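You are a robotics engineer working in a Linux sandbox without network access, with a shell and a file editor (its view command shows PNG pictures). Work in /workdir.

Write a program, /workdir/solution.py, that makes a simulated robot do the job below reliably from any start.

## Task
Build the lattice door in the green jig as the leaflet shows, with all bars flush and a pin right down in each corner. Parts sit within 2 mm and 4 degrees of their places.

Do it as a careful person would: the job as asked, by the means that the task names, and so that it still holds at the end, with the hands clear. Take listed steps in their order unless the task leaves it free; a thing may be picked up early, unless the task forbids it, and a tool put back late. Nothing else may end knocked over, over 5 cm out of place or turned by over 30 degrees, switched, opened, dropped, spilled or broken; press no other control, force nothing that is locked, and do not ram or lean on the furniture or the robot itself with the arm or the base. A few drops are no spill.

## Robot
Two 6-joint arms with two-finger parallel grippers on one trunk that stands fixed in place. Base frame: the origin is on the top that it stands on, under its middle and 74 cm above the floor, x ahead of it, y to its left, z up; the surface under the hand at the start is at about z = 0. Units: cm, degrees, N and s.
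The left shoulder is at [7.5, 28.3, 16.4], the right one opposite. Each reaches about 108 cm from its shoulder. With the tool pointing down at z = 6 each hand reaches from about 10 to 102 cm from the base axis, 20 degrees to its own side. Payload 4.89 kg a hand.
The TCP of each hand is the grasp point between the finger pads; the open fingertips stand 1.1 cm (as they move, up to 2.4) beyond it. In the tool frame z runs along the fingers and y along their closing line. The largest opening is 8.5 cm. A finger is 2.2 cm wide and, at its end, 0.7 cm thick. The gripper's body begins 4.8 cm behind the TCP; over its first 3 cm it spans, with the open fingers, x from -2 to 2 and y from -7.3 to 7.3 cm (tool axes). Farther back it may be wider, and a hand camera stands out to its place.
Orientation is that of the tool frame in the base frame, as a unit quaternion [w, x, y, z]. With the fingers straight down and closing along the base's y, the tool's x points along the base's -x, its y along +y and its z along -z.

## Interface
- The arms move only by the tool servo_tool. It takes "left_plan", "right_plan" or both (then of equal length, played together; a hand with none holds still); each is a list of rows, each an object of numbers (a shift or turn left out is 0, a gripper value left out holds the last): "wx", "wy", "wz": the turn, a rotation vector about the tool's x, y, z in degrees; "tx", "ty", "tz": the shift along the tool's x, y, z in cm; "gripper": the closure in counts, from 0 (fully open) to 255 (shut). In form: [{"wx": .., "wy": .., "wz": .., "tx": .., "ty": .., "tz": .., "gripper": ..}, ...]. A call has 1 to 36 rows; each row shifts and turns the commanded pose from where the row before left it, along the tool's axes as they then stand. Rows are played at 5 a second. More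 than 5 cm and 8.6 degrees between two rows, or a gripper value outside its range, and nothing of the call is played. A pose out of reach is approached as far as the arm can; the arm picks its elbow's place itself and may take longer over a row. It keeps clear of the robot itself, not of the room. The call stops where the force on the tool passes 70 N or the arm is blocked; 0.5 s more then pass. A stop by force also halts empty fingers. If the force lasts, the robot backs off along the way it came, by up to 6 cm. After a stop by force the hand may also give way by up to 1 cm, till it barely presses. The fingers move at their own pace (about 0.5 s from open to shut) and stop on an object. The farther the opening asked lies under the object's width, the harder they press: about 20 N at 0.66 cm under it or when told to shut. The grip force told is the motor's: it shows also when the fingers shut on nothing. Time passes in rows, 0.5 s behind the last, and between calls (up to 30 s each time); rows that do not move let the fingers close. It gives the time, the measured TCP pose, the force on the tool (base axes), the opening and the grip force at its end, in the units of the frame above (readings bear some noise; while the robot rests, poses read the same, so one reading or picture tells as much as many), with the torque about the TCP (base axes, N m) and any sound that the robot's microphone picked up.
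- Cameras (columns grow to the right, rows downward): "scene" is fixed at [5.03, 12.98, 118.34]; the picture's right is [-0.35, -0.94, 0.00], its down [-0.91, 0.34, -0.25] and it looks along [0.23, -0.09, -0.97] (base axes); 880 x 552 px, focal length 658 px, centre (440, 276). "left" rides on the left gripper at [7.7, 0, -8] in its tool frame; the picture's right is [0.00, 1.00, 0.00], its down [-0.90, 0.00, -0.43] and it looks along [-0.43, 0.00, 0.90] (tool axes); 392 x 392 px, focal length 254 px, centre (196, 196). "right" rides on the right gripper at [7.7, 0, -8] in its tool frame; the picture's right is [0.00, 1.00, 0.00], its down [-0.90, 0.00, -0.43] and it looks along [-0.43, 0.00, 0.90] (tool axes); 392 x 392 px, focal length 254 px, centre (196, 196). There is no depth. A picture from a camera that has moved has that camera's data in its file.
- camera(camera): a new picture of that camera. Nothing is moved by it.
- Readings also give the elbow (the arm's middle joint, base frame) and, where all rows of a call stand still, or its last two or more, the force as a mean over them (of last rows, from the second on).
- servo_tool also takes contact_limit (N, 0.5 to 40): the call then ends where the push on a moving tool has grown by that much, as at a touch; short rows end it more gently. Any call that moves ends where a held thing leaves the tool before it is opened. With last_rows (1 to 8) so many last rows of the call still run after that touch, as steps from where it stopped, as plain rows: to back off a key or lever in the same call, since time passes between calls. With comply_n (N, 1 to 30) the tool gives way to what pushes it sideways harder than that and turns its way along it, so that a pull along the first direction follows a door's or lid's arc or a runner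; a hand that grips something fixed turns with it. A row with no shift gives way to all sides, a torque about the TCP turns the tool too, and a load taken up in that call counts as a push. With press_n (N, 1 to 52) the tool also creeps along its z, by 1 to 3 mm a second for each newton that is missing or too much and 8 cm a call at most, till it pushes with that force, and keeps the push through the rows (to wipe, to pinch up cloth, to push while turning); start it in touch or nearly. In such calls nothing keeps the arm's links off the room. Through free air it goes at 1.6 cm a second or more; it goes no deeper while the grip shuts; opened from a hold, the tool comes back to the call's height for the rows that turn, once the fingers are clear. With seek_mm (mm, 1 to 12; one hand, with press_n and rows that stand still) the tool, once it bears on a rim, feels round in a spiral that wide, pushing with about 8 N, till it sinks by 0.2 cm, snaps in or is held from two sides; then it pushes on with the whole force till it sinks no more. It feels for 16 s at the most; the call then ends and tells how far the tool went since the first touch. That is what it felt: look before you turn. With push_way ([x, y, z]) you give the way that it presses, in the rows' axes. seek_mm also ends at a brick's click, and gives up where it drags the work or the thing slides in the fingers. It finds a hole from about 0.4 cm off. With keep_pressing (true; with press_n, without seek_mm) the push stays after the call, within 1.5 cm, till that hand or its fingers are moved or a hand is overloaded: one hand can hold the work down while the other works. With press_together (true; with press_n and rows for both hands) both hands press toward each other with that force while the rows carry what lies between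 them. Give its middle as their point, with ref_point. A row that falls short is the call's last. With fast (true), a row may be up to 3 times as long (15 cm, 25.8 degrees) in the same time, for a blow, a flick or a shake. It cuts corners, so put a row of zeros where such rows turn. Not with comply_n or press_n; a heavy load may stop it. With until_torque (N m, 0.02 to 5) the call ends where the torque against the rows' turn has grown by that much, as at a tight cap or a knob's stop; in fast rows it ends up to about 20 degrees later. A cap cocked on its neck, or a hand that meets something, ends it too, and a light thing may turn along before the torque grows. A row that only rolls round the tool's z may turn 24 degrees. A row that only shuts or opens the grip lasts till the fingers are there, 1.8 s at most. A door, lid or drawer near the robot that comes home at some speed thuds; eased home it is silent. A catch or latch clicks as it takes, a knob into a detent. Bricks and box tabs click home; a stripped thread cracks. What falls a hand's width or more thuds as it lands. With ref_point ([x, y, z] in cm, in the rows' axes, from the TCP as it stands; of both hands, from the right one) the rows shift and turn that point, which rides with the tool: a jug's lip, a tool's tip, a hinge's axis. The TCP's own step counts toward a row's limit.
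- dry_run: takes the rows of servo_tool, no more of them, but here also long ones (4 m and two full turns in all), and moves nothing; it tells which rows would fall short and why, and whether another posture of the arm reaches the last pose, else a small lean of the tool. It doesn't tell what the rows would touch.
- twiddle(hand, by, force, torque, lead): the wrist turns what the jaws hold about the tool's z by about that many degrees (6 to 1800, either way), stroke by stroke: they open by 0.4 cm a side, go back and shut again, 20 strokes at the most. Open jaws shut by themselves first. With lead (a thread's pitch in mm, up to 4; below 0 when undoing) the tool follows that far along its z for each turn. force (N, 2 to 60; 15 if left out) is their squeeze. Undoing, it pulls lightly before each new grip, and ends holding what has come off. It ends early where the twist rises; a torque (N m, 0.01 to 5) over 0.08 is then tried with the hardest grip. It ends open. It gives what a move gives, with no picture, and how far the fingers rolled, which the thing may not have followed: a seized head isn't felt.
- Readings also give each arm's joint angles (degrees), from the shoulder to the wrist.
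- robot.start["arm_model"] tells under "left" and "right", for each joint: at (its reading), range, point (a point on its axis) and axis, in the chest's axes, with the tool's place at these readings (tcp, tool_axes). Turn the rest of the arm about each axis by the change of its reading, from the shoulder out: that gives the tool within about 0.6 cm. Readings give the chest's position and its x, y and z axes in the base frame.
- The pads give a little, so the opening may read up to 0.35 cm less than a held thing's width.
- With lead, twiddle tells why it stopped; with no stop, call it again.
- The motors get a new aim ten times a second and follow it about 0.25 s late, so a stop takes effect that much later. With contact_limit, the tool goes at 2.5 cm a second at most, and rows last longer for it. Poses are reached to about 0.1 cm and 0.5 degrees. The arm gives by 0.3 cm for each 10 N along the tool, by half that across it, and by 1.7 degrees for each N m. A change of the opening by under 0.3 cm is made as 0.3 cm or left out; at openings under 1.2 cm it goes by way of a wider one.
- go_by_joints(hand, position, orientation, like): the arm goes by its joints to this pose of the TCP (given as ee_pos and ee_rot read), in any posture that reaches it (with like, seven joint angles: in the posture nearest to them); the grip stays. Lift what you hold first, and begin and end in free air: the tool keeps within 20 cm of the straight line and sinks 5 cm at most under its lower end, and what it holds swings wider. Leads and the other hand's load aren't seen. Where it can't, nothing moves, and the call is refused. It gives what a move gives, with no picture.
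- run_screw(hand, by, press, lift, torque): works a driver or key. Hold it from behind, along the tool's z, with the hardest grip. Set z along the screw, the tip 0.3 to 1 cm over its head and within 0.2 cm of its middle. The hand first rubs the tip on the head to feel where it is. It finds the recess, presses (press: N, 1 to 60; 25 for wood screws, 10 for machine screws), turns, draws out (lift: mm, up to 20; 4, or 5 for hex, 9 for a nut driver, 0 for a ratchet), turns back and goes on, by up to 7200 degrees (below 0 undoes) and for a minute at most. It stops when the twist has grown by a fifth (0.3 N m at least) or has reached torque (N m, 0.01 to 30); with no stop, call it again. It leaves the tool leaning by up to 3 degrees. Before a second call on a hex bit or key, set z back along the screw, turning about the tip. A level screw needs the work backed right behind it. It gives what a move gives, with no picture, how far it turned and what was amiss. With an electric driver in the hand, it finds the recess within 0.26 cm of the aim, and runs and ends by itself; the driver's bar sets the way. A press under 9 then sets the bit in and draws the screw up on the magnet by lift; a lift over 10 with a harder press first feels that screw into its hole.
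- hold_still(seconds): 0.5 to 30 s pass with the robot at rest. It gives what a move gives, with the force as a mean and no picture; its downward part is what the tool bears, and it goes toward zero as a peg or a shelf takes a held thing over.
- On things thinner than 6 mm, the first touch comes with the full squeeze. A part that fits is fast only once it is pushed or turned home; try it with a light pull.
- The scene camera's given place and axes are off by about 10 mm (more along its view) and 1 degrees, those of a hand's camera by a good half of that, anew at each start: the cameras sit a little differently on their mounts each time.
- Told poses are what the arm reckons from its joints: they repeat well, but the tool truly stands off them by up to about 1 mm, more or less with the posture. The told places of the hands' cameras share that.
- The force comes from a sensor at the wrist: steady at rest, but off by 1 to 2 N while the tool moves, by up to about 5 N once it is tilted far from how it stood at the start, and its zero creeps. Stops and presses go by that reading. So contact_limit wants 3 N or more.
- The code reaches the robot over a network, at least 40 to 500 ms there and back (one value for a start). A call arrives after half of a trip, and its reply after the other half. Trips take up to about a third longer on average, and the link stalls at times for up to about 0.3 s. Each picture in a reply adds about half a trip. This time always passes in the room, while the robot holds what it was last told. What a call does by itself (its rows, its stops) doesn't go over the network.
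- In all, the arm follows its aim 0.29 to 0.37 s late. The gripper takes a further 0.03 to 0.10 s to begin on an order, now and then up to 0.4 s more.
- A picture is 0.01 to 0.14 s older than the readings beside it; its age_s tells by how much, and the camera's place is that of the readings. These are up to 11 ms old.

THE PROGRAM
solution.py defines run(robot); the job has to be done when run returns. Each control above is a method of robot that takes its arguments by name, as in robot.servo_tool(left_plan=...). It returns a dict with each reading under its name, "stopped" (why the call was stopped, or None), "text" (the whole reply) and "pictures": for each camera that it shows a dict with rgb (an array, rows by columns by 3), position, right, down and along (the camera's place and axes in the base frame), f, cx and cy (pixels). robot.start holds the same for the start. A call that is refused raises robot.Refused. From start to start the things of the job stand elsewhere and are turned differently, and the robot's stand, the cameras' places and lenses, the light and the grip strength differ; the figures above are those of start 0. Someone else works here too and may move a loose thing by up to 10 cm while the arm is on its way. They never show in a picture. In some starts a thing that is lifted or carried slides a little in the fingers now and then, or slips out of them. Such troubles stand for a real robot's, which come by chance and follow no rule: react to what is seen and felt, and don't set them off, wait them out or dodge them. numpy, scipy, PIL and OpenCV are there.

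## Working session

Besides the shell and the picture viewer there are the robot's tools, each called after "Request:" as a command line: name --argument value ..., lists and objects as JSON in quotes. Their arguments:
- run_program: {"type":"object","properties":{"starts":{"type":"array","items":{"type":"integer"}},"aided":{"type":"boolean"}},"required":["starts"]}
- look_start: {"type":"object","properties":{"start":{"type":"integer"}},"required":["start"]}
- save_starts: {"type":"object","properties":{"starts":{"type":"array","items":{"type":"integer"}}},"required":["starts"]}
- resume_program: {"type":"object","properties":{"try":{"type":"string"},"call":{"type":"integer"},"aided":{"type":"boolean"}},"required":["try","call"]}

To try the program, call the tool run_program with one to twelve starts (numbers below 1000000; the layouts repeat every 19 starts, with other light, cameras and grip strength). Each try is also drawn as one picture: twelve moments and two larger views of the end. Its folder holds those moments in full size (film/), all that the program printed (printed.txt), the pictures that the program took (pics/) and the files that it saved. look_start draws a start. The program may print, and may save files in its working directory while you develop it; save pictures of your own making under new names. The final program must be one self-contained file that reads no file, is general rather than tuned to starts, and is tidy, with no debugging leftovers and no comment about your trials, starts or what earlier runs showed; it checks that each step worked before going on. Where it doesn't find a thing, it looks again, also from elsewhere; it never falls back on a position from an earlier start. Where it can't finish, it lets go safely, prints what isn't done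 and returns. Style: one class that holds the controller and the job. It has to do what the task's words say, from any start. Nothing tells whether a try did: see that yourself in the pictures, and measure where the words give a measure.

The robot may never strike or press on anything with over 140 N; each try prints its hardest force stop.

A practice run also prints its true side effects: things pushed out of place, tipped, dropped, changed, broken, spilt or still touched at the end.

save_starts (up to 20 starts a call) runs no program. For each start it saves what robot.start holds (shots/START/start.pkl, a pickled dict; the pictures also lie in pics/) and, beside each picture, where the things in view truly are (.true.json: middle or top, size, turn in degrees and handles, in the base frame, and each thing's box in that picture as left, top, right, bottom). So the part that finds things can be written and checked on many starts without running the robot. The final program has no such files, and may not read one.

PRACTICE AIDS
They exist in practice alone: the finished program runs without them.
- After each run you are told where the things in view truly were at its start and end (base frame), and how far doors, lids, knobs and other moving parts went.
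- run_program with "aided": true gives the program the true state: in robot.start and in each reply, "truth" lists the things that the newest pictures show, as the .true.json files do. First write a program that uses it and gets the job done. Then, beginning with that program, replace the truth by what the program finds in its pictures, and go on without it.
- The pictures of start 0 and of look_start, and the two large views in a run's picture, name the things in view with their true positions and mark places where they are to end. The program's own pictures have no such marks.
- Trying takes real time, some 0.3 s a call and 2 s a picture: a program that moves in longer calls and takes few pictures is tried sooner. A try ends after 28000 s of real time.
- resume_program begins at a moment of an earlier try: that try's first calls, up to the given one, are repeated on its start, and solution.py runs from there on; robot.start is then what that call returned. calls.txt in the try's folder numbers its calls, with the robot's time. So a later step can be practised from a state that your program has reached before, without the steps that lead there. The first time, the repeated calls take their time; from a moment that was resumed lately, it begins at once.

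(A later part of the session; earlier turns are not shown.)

```bash
cd /workdir && sed -n 961,1300p solution.py
```

```text
    count = 6 * rounds
    angles, sizes = np.arange(1, count + 1) * 2 * np.pi / 6.4, np.linspace(0.5, 1, count)
    return [frame(s * radius * np.cos(a), s * radius * np.sin(a), yaw=s * swing * np.sin(0.62 * a))
            for a, s in zip(angles, sizes)] + [np.eye(4)]


def grip(opening):
    """A row that sets the fingers to an opening."""
    return {'gripper': round(255 * (1 - min(opening / WIDE_OPEN, 1)))}


def standoff(tool, least=3):
    """The pose, back along the fingers, from which a grasp is approached."""
    return tool @ frame(z=-max(least, (4.8 - lowest(tool[None], hand_balls(0))[0]) / max(-tool[2, 2], 0.5)))


# ---------------------------------------------------------------- the job

PARKING = {'left': frame(51, 33, 58) @ DOWN, 'right': frame(51, -33, 58) @ DOWN}
SURVEY = {'left': [(46, 30), (28, 14), (30, 38), (40, 58)],
          'right': [(48, -50), (28, -56), (24, -36), (16, -18), (20, 2), (46, 12), (46, -20)]}
CLOSE_SURVEY = [(46, 8), (48, 32), (48, 56), (30, 62), (14, 62), (28, 42), (30, 12), (18, 26), (8, 12)]
TRAVEL_HEIGHT = 5.4
FINGER_PLAY = 0.7
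CREEP = 0.2
WORST_GRASP = 45
PLATE_TOP, FRAME_TOP = 1.2, 3.0


class LatticeDoor:
    """The controller of both arms and the job of building the door."""

    def __init__(self, robot):
        self.robot = robot
        self.tool, self.opening = {}, {}
        self.take_in(robot.start)
        self.mount = dict.fromkeys(BASES, CAMERA_MOUNT)
        self.cast, self.jig, self.table = {}, {}, {}
        self.leaflet = frame(48, 0)
        self.hand = 'right'
        self.load = None
        self.surveys, self.leads, self.taken = [], {}, []
        self.holders, self.built, self.failed_grasps = [], [], []

    # ------------------------------------------------------------ moving

    def take_in(self, reply):
        for hand in BASES:
            w, x, y, z = reply[f'{hand}_ee_rot']
            self.tool[hand] = rigid(reply[f'{hand}_ee_pos'], Rotation.from_quat((x, y, z, w)).as_matrix())
            self.opening[hand] = reply[f'{hand}_grip_width']
        return reply

    @property
    def here(self):
        return self.tool[self.hand]

    def play(self, rows, **options):
        """Plays rows with the working hand, in several calls if need be. Returns the last reply."""
        for begin in range(0, len(rows), 36):
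            reply = self.take_in(self.robot.servo_tool(**{f'{self.hand}_plan': rows[begin:begin + 36]}, **options))
            if reply['stopped']:
                break
        return reply

    def path(self, poses, stride=4.0):
        """The tool poses, one for each row, from the first pose straight through the others."""
        return list(path_through([unwound(self.hand, pose) for pose in poses], stride))

    def is_at(self, goal, within=0.5):
        error = step_between(self.here, goal)
        return norm(error[:3]) < within and norm(error[3:]) < 4 * within

    def move(self, goal, stride):
        self.play(rows_for(self.here, self.path([self.here, goal], stride)))

    def approach(self, near, goal, force):
        """Goes to a pose near the goal and creeps on to the goal, unless something is touched."""
        tools = self.path([self.here, near], 2) + self.path([near, goal], CREEP)
        self.play(rows_for(self.here, tools), contact_limit=force)

    def height_at(self, tool):
        """How high the lowest point of the hand and its load is at a tool pose."""
        return lowest(tool[None], balls_of(self.opening[self.hand], self.load))[0]

    def travel_height(self):
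        """The height that clears the work. A held bar is given room to tip in the fingers."""
        return TRAVEL_HEIGHT + (0.2 * self.load.shape.half[0] if self.load else 0)

    def can_follow(self, tools, opening):
        """Whether the arm can follow these tool poses. Where that is in doubt, the robot is asked."""
        if slack(self.hand, np.array(tools), opening).min() > 5:
            return True
        rows = rows_for(self.here, tools[::-1 - len(tools) // 36][::-1])
        if self.load is None:
            rows[0].update(grip(opening))
        return 'fall short' not in self.robot.dry_run(**{f'{self.hand}_plan': rows})['text']

    def lift_by(self, rise):
        """The tool poses of a lift: straight up, or back along the fingers where the robot is in the way."""
        here = self.here
        back = here @ frame(z=-rise / max(-here[2, 2], 0.5))
        for poses in ([raised(here, rise)], [raised(here, 2), raised(back, 2)], [back]):
            tools = self.path([here, *poses], 2.2)
            if self.can_follow(tools, self.opening[self.hand]):
                return tools
        return self.path([here, here @ frame(z=-3)], 2.2)

    def way_to(self, goal, opening, then=()):
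        """The tool poses of a lift clear of the work and those of a way from there to the goal, after
        which the arm can go on through further poses; or None."""
        rise = min(self.travel_height(), self.height_at(goal)) - self.height_at(self.here)
        lift = self.lift_by(rise) if rise > 0.3 else []
        widest = max(opening, self.opening[self.hand])
        for caution in (0, 0.1, 2):
            way = list(route(self.hand, [self.here, *lift][-1], goal, caution,
                             lambda tools: room(self.hand, tools, widest, self.load, self.leaflet)))
            if self.can_follow([*lift, *way, *then], opening):
                return lift, way
        return None

    def travel(self, goal, opening=None):
        """Goes to the goal round whatever is in the way, setting the opening if one is given.
        Tells whether the hand arrived."""
        found = self.way_to(goal, self.opening[self.hand] if opening is None else opening)
        if found is None:
            return False
        lift, way = found
        rows = rows_for(self.here, lift + way)
        if opening is not None:
            rows[len(lift)].update(grip(opening))
        self.play(rows)
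        return self.is_at(goal)

    def handiest(self, tools):
        """The index of the tool pose that is easiest to go to."""
        costs = awkwardness(self.hand, tools, self.opening[self.hand], self.leaflet)
        return np.argmin(costs + np.abs(twist_of(self.hand, tools) - twist_of(self.hand, self.here)) / 100)

    def park(self):
        """Takes the working hand high up, out of the other's way."""
        for _ in range(3):
            if self.travel(PARKING[self.hand], WIDE_OPEN):
                return
            self.move(self.here @ frame(z=-5), 2)
        raise RuntimeError(f'the {self.hand} hand could not be taken out of the way')

    def work_with(self, hand):
        """Makes this hand the working one, with the other parked."""
        if hand != self.hand:
            self.park()
            self.hand = hand

    def press(self, rows, force):
        return self.play(rows, press_n=force, push_way=(-self.here[2, :3]).tolist())

    def touch(self, place, force):
        """Presses the shut fingertips on a place from above. Returns the height at which they rest."""
        turn = self.here[:3, :3]
        corner = turn @ (FINGER_HALF_WIDTH * np.clip(-10 * turn[2, 0], -1, 1), 0, tip_length(0))
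        goal = rigid(place + (0, 0, 0.25) - corner, turn)
        self.approach(rigid((*goal[:2, 3], self.here[2, 3]), turn), goal, force)
        for _ in range(4):
            before = self.here[2, 3]
            reply = self.press([{}] * 5, force)
            if reply[f'{self.hand}_force'][2] > 0.4 * force or before - self.here[2, 3] < 0.05:
                break
        return self.here[2, 3] + corner[2]

    # ------------------------------------------------------------ looking

    def shoot(self):
        """A new picture of the hand's camera. Its axes tell the tool's more finely than the readings."""
        hand = self.hand
        picture = self.robot.camera(camera=hand)['pictures'][hand]
        axes = Rotation.from_matrix(np.transpose([picture[name] for name in ('right', 'down', 'along')]))
        self.tool[hand] = tool = rigid(self.here[:3, 3], axes.as_matrix() @ CAMERA_MOUNT[:3, :3].T)
        rgb = np.asarray(picture['rgb'], np.float32)
        if hand not in self.cast:
            self.cast[hand] = colour_cast(rgb)
        shot = Record(hand=hand, tool=tool, camera=tool @ self.mount[hand], opening=self.opening[hand],
                      f=picture['f'], centre=np.array([picture['cx'], picture['cy']]) - 0.5,
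                      layers=colour_layers(rgb, self.cast[hand]))
        shot.free = shot.clear = free_view(shot, 3 if hand in self.jig else 16)
        return shot

    def look(self, target, distance, yaw=None, pitch=10, unlike=(), past=()):
        """Takes a picture of the target from the easy pose that is most like the one asked,
        if need be from another side than earlier pictures and past things that could hide it."""
        if yaw is None:
            yaw = wrist_of(self.hand, frame(*target))[1]
        choices = np.array(list(product(range(-165, 181, 15), (0, 12, -12, 24, 36, 48), (0, 5, 10))))
        tools = np.array([view_pose(target, distance + c[2], yaw + c[0], pitch + c[1]) for c in choices])
        costs = np.abs(choices) @ (1 / 40, 1 / 12, 1 / 4) + awkwardness(self.hand, tools, WIDE_OPEN, self.leaflet)
        costs += 5 * np.maximum(TRAVEL_HEIGHT - lowest(tools, hand_balls(WIDE_OPEN)), 0)
        ways = (tools @ CAMERA_MOUNT)[:, :3, 2]
        costs += sum(30 * np.maximum(0.6 - norm(ways - shot.camera[:3, 2], axis=1), 0) for shot in unlike)
        sight_lines = target - np.linspace(0.3, 4, 12)[:, None, None] * ways
        costs += sum(2 * inside(sight_lines + (0.3 * u, 0.3 * v, 0), past).any(0) for u, v in CORNERS)
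        for tool in tools[np.argsort(costs)[[0, 6, 25, 80]]]:
            if self.travel(tool, WIDE_OPEN):
                break
        return self.shoot()

    def locate_jig(self, turn):
        """The jig's rough pose, or None, and the pictures that were taken to find it."""
        shots = []
        for x, y in ((36, 0), (36, 18), (36, -18), (46, 0), (26, 0)):
            shots.append(self.look((x, y, 0), 48, turn, 15))
            rough = find_jig(shots)
            if rough is not None:
                break
        return rough, shots

    def calibrate(self):
        """Measures the jig, the camera's true place on the hand, and at what height the hand feels the table."""
        hand = self.hand
        for turn in (0, 15, -15):
            rough, shots = self.locate_jig(turn)
            if rough is None:
                continue
            self.leaflet = frame(rough[0, 3] + 17, rough[1, 3])
            shots.append(self.look(rough[:3, 3], 34, turn - 50, 15))
            for u, v, yaw in ((-1, 1, -80), (-1, -1, -25), (1, -1, 25), (1, 1, 80)):
                shots.append(self.look(placed(rough, (12.5 * u, 8.5 * v, PLATE_TOP)), 19, turn + yaw, 5))
            jig = fit(shots, JIG, rough, (3, 3, 0.001, 0.03, 0.03, 3), coarse_to_fine(JIG, 24), mount_spread=(1,) * 6)
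            if score_of(shots, JIG, jig) > 0.6 and self.travel(frame(*jig[:2, 3], 4.8, yaw=60) @ DOWN, 0):
                self.table[hand] = self.touch(placed(jig, (0, 0, PLATE_TOP)), 6) - PLATE_TOP
                if abs(self.table[hand]) < 0.5:
                    self.jig[hand], self.mount[hand] = jig, inv(shots[0].tool) @ shots[0].camera
                    self.surveys += shots[:-4]
                    return
        raise RuntimeError('the jig could not be measured')

    def survey(self):
        """Looks over the working hand's side of the table. As long as the leaflet
        has not been seen, the hands keep out of all the room beyond the jig."""
        self.surveys += [self.look((x, y, 0), 38, pitch=20) for x, y in SURVEY[self.hand]]
        leaflet = find_leaflet(self.surveys, self.jig[self.hand])
        self.leaflet = self.leaflet if leaflet is None else leaflet

    def survey_again(self, turn):
        """Forgets all leads and looks over the whole table from nearer, with the hands turned."""
        self.surveys, self.leads, self.taken = [], {}, []
        for hand in (self.hand, OTHER[self.hand]):
            self.work_with(hand)
            for x, y in CLOSE_SURVEY:
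                spot = (x, y * SIDES[hand], 0)
                self.surveys.append(self.look(spot, 29, wrist_of(hand, frame(*spot))[1] + turn))

    def known(self):
        """The jig, the pins' holder, and what is built."""
        jig = self.jig[self.hand]
        return [(JIG, jig), *self.holders] + [(shape, jig @ place) for shape, place in self.built]

    def leads_in(self, shots, shape, middle, radius):
        """Rough poses of loose parts of this shape round a place, with scores, the likeliest first."""
        seated_pins = [pose for kind, pose in self.known() if kind is PIN]
        found = find_parts(shots, shape, middle, radius)
        return [(score, pose) for score, pose in found
                if score > 0.25 and gap_to_leaflet(self.leaflet, pose[:3, 3]) > 0 and gap_to_stand(pose[:3, 3]) > 1
                and all(mismatch(PIN, pose, pin) > 2 for pin in seated_pins)]

    def leads_for(self, shape):
        """The rough poses of the parts of this shape that have not been tried, the next one first."""
        if shape.name not in self.leads:
            found = self.leads_in(singled_out(self.surveys, shape, self.known() + self.taken), shape, (35, 0), 68)
            self.leads[shape.name] = [pose for score, pose in found if score > 0.4 * found[0][0]]
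        return self.leads[shape.name]

    def search_near(self, shape, pose):
        """Looks round a pose for a part that has gone astray, and makes it the next lead.
        If nothing shows, the place right below that pose is given a closer look."""
        spot = np.array([*pose[:2, 3], 1])
        heading = wrist_of(self.hand, frame(*spot))[1]
        shots = [self.look(spot, 34, heading + turn, 8) for turn in (-60, 60)]
        found = [self.leads_in(singled_out([shot], shape, self.known()), shape, spot[:2], 24) for shot in shots]
        old, new = self.leads_for(shape), []
        for _, lead in sorted(sum(found, []), key=lambda pair: norm(pair[1][:2, 3] - spot[:2]) / 60 - pair[0]):
            if all(mismatch(shape, lead, other) > 2.5 for other in old + new):
                new.append(lead)
        old[:0] = new[:2] or [frame(*spot, yaw_of(pose))]

    def sight(self, shape, lead, distance, yaw, pitch):
        """Takes a picture of a lead. Returns it with the rough poses of the parts that it may be."""
        known = self.known()
        shots = singled_out([self.look(lead[:3, 3], distance, yaw, pitch, past=known)], shape, known)
        found = self.leads_in(shots, shape, lead[:2, 3], 12)
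        found.sort(key=lambda pair: mismatch(shape, pair[1], lead) / 25 - pair[0])
        return shots, [pose for _, pose in found[:2]] or [lead]

    def loose_score(self, shots, shape, pose):
        """How well the pictures show a part at a pose; 0 for one that is built in or would lie inside the jig."""
        known = self.known()
        if (any(kind is shape and norm(place[:3, 3] - pose[:3, 3]) < 0.7 for kind, place in known)
                or inside(placed(pose, spine_of(shape)), known[:1]).any()):
            return 0
        return score_of(shots, shape, pose, known)

    def examine_bar(self, shape, lead):
        """Measures a bar at or near a lead; of several, the topmost. Returns its pose and the pictures, or None."""
        heading, known = wrist_of(self.hand, lead)[1], self.known()
        yaw = heading + wrapped(2 * (yaw_of(lead) - heading)) / 2
        shots, roughs = self.sight(shape, lead, shape.half[0] + 12, yaw, 20)
        pose = resting_bar(shots, shape, roughs[0], known)
        if self.loose_score(shots, shape, pose) > 0.72:
            return pose, shots
        shots += singled_out([self.look(roughs[0][:3, 3], shape.half[0] + 14, yaw + 90, 0, shots)], shape, known)
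        choices = [(0.1, resting_bar(shots, shape, pose, known))]
        on_things = [propped_bar(shots, shape, rough, known) for rough in roughs]
        on_things += [resting_bar(shots, shape, rough, known, FRAME_TOP)
                      for _, rough in find_bars(shots, shape, roughs[0][:2, 3], 4, FRAME_TOP)[:1]]
        choices += [(max(pose[2, 3] - 1.5 * shape.half[2], 0) / 4, pose) for pose in on_things]
        scored = [(bonus + score, pose) for bonus, pose in choices
                  if (score := self.loose_score(shots, shape, pose)) > 0.52]
        return (max(scored, key=lambda pair: pair[0])[1], shots) if scored else None

    def examine_pin(self, lead):
        """Measures a pin at or near a lead, from three sides unless it plainly stands upright.
        Returns its pose and the pictures, or None."""
        heading, known = wrist_of(self.hand, lead)[1], self.known()
        first, roughs = self.sight(PIN, lead, 20, heading + 40, 0)
        for rough in roughs:
            shots = first + singled_out([self.look(rough[:3, 3], 18, heading - 40, 0, first, known)], PIN, known)
            pose = resting_pin(shots, rough, known)
            if pose is None:
                continue
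            if pose[2, 2] < 0.999 or self.loose_score(shots, PIN, pose) < 0.8:
                shots += singled_out([self.look(pose[:3, 3], 18, heading, 36, shots, known)], PIN, known)
                poses = [other for other in (pose, resting_pin(shots, rough, known)) if other is not None]
                pose = max(poses, key=lambda other: self.loose_score(shots, PIN, other))
            if self.loose_score(shots, PIN, pose) > 0.55:
                return pose, shots
        return None

    # ------------------------------------------------------------ taking a part

    def grasp_costs(self, hand, shape, pose, shots, place):
        """For each way to hold a part, a cost that grows as it is awkward for the hand, meets other things,
        has failed before or does not serve the part's place."""
```

```bash
cd /workdir && sed -n 1301,1604p solution.py
```

```text
        grasps, costs, widths = grasps_of(shape)
        tools = pose @ grasps
        costs += np.abs(wrapped(twist_of(hand, tools) - twist_of(hand, self.tool[hand]))) / 200
        costs += 10 * sum(likeness(tools, tool) for tool in self.failed_grasps)
        for width in np.unique(widths):
            these, opening = widths == width, width + FINGER_PLAY
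            costs[these] += np.max([awkwardness(hand, raised(tools[these], height), opening, self.leaflet)
                                    for height in (0, rise_for(pose))], axis=0)
            these &= costs < WORST_GRASP
            if these.any():
                costs[these] += obstruction(tools[these], opening, shots, self.known())
        best, others = np.split(np.argsort(costs), [60])
        at_place = np.min([awkwardness(hand, end @ grasps[best], 3, self.leaflet)
                           for end in equal_places(shape, self.jig[hand] @ place)], axis=0)
        costs[best] += at_place.clip(0, 12) * [can_seat(shape, grasp) for grasp in grasps[best]]
        costs[others] = np.inf
        return costs

    def choose_grasp(self, shape, pose, costs):
        """The grasp of least cost, in the part's frame, that the working hand can get to; or None."""
        grasps, _, widths = grasps_of(shape)
        tools = pose @ grasps
        for _ in range(10):
            choice = costs.argmin()
            tool = tools[choice]
            if costs[choice] > WORST_GRASP:
                break
            if self.way_to(standoff(tool), widths[choice] + FINGER_PLAY, (tool, raised(tool, rise_for(pose)))):
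                return grasps[choice]
            costs += 2 * (norm(tools[:, :3] - tool[:3], axis=(1, 2)) < 1)
            costs[choice] = np.inf
        return None

    def close_on(self, tool, width):
        """Goes in to a grasp and shuts the fingers. Tells whether they hold something of this width."""
        start = self.here
        self.approach(tool @ frame(z=-2.2), tool, 6)
        if self.is_at(tool):
            self.play([grip(0)])
            if abs(self.opening[self.hand] - width) < 0.3:
                return True
            self.play([grip(max(width, self.opening[self.hand]) + FINGER_PLAY)])
        self.move(start, 2)
        return False

    def pick(self, shape, pose, shots, grasp):
        """Takes the part, after a last look at it. Tells whether it is in the hand."""
        width, known = width_in(shape, grasp), self.known()
        if not self.travel(standoff(pose @ grasp), width + FINGER_PLAY):
            return False
        shot = self.shoot()
        spread = (0.1, 0.1, 0.03, 0.3, 0.3, 0.01) if shape is PIN else (0.2, 0.2, 0.02, 0.1, 0.1, 0.5)
        pose = fit([*shots, shot], shape, pose, spread, coarse_to_fine(shape, 0), known)
        latest = fit([shot], shape, pose, spread, coarse_to_fine(shape, 0), known)
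        score = max(score_of([shot], shape, either, known, unseen=1) for either in (pose, latest))
        if score < 0.35 or not self.close_on(pose @ grasp, width):
            return False
        error = step_between(pose @ grasp, self.here) * (1, 0, 1, 0, 1, 0)
        self.load = Record(shape=shape, held=inv(grasp @ pose_of(error)))
        self.taken.append((shape, pose))
        return True

    def fetch(self, shape, lead, place):
        """Takes the part at or near a lead with the hand that suits it. Tells whether it is in the hand."""
        hands = sorted(BASES, key=lambda hand: norm(lead[:2, 3] - BASES[hand]) + 30 * (hand != self.hand))
        for attempt in range(7):
            self.work_with(hands[0])
            seen = self.examine_pin(lead) if shape is PIN else self.examine_bar(shape, lead)
            grasp = None
            if seen is not None:
                lead, shots = seen
                costs = {hand: self.grasp_costs(hand, shape, lead, shots, place) for hand in hands}
                hands.sort(key=lambda hand: costs[hand].min() + 10 * (hand != self.hand))
                if hands[0] != self.hand:
                    continue
                grasp = self.choose_grasp(shape, lead, costs[self.hand])
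            if grasp is None:
                hands.pop(0)
                if not hands or (seen is None and attempt == 0):
                    break
            elif self.pick(shape, lead, shots, grasp):
                return True
            else:
                self.failed_grasps.append(lead @ grasp)
        return False

    # ------------------------------------------------------------ holding a part

    def holds(self):
        """Whether the part is still in the hand. A lost one is forgotten."""
        if self.load and self.opening[self.hand] < width_in(self.load.shape, inv(self.load.held)) - 0.35:
            self.load = None
        return self.load is not None

    def measure_load(self):
        """Measures how the part sits in the fingers. Tells whether that is about as it was thought to."""
        shot, shape = self.shoot(), self.load.shape
        if shape is PIN:
            return True
        guess = shot.tool @ self.load.held
        pose = held_bar(shot, shape, guess)
        turned = fit_any_face([shot], shape, pose, (0.05, 0.05, 0.05, 0.1, 0.1, 0.1), 0)
        if (merit_of([shot], shape, turned) > merit_of([shot], shape, pose) + 0.3
                and abs(width_in(shape, inv(turned) @ shot.tool) - shot.opening) < 0.35):
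            pose = turned
        self.load.held = inv(shot.tool) @ pose
        change = step_between(guess, pose)
        return norm(change[:3]) < 0.5 and norm(change[3:]) < 3

    def carry(self, ends):
        """Brings the held part over the handiest of these poses. Returns that one, or None if it did not get there."""
        tools = ends @ inv(self.load.held)
        choice = self.handiest(tools)
        arrived = self.travel(raised(tools[choice], self.travel_height() - self.height_at(tools[choice])))
        return ends[choice] if self.holds() and arrived else None

    def hand_over(self):
        """Passes the held bar to the other hand, which takes it by a neighbouring face."""
        giver, taker, load = self.hand, OTHER[self.hand], self.load
        grasps, costs, widths = grasps_of(load.shape)
        own = inv(load.held)
        square = np.abs(grasps[:, 1:3, 2] @ unit(own[1:3, 2])) < 0.3
        apart = np.abs(grasps[:, 0, 3] - own[0, 3]) - 2.4 * abs(own[0, 2]) > 4.5
        choices = np.flatnonzero(square & apart & (np.abs(grasps[:, 0, 2]) < 0.1))
        poses = np.array([meeting_pose(giver, own, grasp) for grasp in grasps[choices]])
        costs = (costs[choices] + awkwardness(giver, poses @ own, 3, self.leaflet)
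                 + awkwardness(taker, poses @ grasps[choices], 3, self.leaflet))
        grasp, width = grasps[choices][costs.argmin()], widths[choices][costs.argmin()]
        if not (self.travel(poses[costs.argmin()] @ own) and self.holds() and self.measure_load()):
            return
        pose = self.here @ load.held
        self.hand, self.load = taker, None
        passed = self.travel(standoff(pose @ grasp, 5), width + 2) and self.close_on(pose @ grasp, width)
        if passed:
            load.held, self.hand = inv(self.here) @ pose, giver
            self.play([grip(self.opening[giver] + 2)])
            self.move(self.here @ frame(z=-6), 2)
        self.work_with(taker if passed else giver)
        self.load = load

    def let_go(self):
        """Opens the fingers and draws them off the part."""
        load, self.load = self.load, None
        top = placed(self.here @ load.held, corners_of(np.outer(load.shape.half, (-1, 1))))[:, 2].max()
        rise = top + 0.6 - lowest(self.here[None], hand_balls(0)[:4])[0]
        lift = rows_for(self.here, self.path([self.here, raised(self.here, rise)], 1.2))
        self.play([grip(self.opening[self.hand] + FINGER_PLAY), *lift])

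    def set_down(self, aside=0):
        """Lays the held part down gently in or beside the middle of the jig, a lattice bar across
        the frame, and makes it the next lead. Tells whether it was still in the hand for that."""
        shape = self.load.shape
        if shape is PIN:
            ends = [frame(yaw=yaw, pitch=pitch) @ frame(yaw=spin)
                    for yaw, pitch, spin in product(range(0, 360, 30), (0, 90, 180), (0, 180))]
        else:
            ends = [frame(yaw=yaw + 90 * (shape.colour == 'wood'), roll=roll)
                    for yaw, roll in product((0, 180), (0, 90, 180, 270))]
        self.carry(self.jig[self.hand] @ frame(y=aside) @ np.array(ends))
        if not self.holds():
            return False
        floor = raised(self.here, -self.height_at(self.here))
        self.approach(raised(floor, min(FRAME_TOP + 1.5, self.height_at(self.here))), floor, 4)
        self.leads_for(shape).insert(0, self.here @ self.load.held)
        self.let_go()
        return True

    # ------------------------------------------------------------ seating a part

    def insert(self, end):
        """Lowers the held part into its place, feeling round where it catches. Tells whether it went in."""
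        shape, held = self.load.shape, self.load.held
        goal = end @ inv(held)
        spare = max(0, FRAME_TOP + 0.15 - lowest(goal[None], hand_balls(0))[0]) if shape is PIN else 0
        entry = FRAME_TOP - (end[2, 3] - shape.half[2])
        self.approach(raised(goal, entry + 0.5), raised(goal, spare - 0.1), 7)
        for radius in (0.12, 0.2, 0.3):
            short = self.here[2, 3] - goal[2, 3]
            if not spare + (0.5 if shape is PIN else 0.12) < short < entry + 0.6 or not self.holds():
                break
            if shape is PIN:
                self.play([{}] * 4, press_n=10, seek_mm=3 + 10 * radius, push_way=(-self.here[2, :3]).tolist())
            else:
                self.press(rows_for(goal, [end @ offset @ inv(held) for offset in wiggle(radius, 2 * radius, 2)]), 7)
        return self.holds() and self.here[2, 3] - goal[2, 3] < spare + (0.7 if shape is PIN else 0.45)

    def is_flush(self, shape, target):
        """Presses on the part from above, and tells whether its top is as low as it has to be.
        A short bar is pressed between two long ones."""
        along = np.copysign(1.9, placed(inv(target), self.here[:3, 3])[0]) if shape is SHORT_BAR else 0
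        top = placed(target, (along, 0, shape.half[2]))
        self.play([grip(0)])
        height = self.touch(top, 10) - self.table[self.hand] - top[2]
        return abs(height) < 0.14

    def shows_in_place(self, shots, shape, target):
        """Whether the pictures show a part in its place."""
        others = [(kind, pose) for kind, pose in self.known() if not np.allclose(pose, target)]
        pose = fit(shots, shape, target, (0.05, 0.05, 0.1, 0.3, 0.5, 0.2), coarse_to_fine(shape, 0), others)
        return share_seen(shots, shape, pose, others) > 0.55

    def lies_in_place(self, shape, place):
        """Whether a part is in its place, by a close look and a touch."""
        target = self.jig[self.hand] @ place
        if not self.shows_in_place([self.look(target[:3, 3], shape.half.max() + 14, pitch=20)], shape, target):
            return False
        tools = np.array([frame(*target[:2, 3], TRAVEL_HEIGHT + tip_length(0), yaw_of(target) + turn) @ DOWN
                          for turn in range(0, 360, 30 if shape is PIN else 180)])
        return self.travel(tools[self.handiest(tools)], 0) and self.is_flush(shape, target)

    def seat(self, shape, place):
        """Puts the held part into its place. Tells whether it is there; if not, it is the next lead."""
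        tries = 0
        for _ in range(9):
            target, grasp = self.jig[self.hand] @ place, inv(self.load.held)
            if shape is not PIN and not by_its_top(grasp):
                self.hand_over()
            elif not can_seat(shape, grasp) or tries == 3:
                break
            elif (end := self.carry(equal_places(shape, target))) is not None and self.measure_load():
                tries += 1
                if self.insert(end):
                    self.let_go()
                    if self.is_flush(shape, target):
                        return True
            if not self.holds():
                break
        if self.holds() and self.set_down():
            return False
        lost_at = self.here
        if self.lies_in_place(shape, place):
            return True
        self.search_near(shape, lost_at)
        return False

    def clear(self, shape, place):
        """Lays aside any loose pin that lies in a frame bar's place."""
        target = self.jig[self.hand] @ place
        shots = singled_out([self.look(target[:3, 3], shape.half[0] + 14, pitch=20)], PIN, self.known())
        for _, lead in self.leads_in(shots, PIN, target[:2, 3], shape.half[0] + 2):
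            in_the_way = abs(placed(inv(target), lead[:3, 3])[1]) < shape.half[1] + PIN.half[2]
            if in_the_way and self.fetch(PIN, lead, frame(0, 4, PLATE_TOP + PIN.half[2])):
                self.set_down(4)

    # ------------------------------------------------------------ the whole job

    def prepare(self):
        """Parks both hands, then has each get to know the jig and its side of the table."""
        plans = {f'{hand}_plan': rows_for(self.tool[hand], wound(np.linspace(
            unwound(hand, self.tool[hand]), unwound(hand, PARKING[hand]), 21)[1:])) for hand in BASES}
        self.take_in(self.robot.servo_tool(**plans))
        for hand in ('right', 'left'):
            self.work_with(hand)
            self.calibrate()
            self.survey()
        self.holders = find_holders(self.surveys, self.known())

    def install(self, shape, place):
        """Finds a part of this shape and seats it in its place in the jig."""
        turns = [-45, 45]
        for _ in range(24):
            if not self.leads_for(shape):
                if not turns:
                    break
                self.survey_again(turns.pop())
                self.search_near(shape, self.jig[self.hand] @ place)
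            if not self.fetch(shape, self.leads_for(shape).pop(0), place):
                continue
            if self.seat(shape, place):
                self.built.append((shape, place))
                return
            if shape is STILE or shape is RAIL:
                self.clear(shape, place)
        raise RuntimeError(f'no {shape.name} could be found and seated')

    def inspect(self):
        """Looks over the finished door, and puts back any part that has left its place."""
        jig = self.jig[self.hand]
        shots = [self.look(placed(jig, (x, 0, FRAME_TOP)), 24, yaw, 15) for x, yaw in ((-7, -35), (7, 35))]
        for shape, place in STEPS:
            if not self.shows_in_place(shots, shape, jig @ place) and not self.lies_in_place(shape, place):
                self.built = [step for step in self.built if step[1] is not place]
                self.install(shape, place)

    def run(self):
        """Builds the door. If that fails, lays down what is held and tells what is not done."""
        try:
            self.prepare()
            for shape, place in STEPS:
                self.install(shape, place)
            self.inspect()
            self.park()
            print('The door is built.')
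        except (RuntimeError, self.robot.Refused) as problem:
            missing = [shape.name for shape, place in STEPS if all(place is not done for _, done in self.built)]
            print(f'Stopped: {problem}. Not in place: {", ".join(missing) or "nothing"}.')
            with suppress(RuntimeError, self.robot.Refused):
                if self.holds():
                    self.set_down()
                self.park()


def run(robot):
    LatticeDoor(robot).run()
```

```bash
cd /workdir && python - <<'E'
import ast,re
src=open('solution.py').read()
t=ast.parse(src)
defs=[n.name for n in ast.walk(t) if isinstance(n,(ast.FunctionDef,ast.ClassDef))]
for n in t.body:
    if isinstance(n,ast.Assign):
        for x in n.targets:
            defs+= [y.id for y in ast.walk(x) if isinstance(y,ast.Name)]
    if isinstance(n,(ast.Import,ast.ImportFrom)):
        defs+=[a.asname or a.name for a in n.names]
print('unused',[d for d in defs if len(re.findall(r'\b'+d+r'\b',src))<2])
for f in ast.walk(t):
    if isinstance(f,ast.FunctionDef):
        st={x.id for x in ast.walk(f) if isinstance(x,ast.Name) and isinstance(x.ctx,ast.Store)}|{a.arg for a in f.args.args}
        ld={x.id for x in ast.walk(f) if isinstance(x,ast.Name) and isinstance(x.ctx,ast.Load)}
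        u=st-ld-{'_','self'}
        if u: print(f.name,u)
E
grep -n "open(\|pickle\|truth\|import os" solution.py; cp solution.py old/final_3.py
```

```text
unused ['__init__']
```

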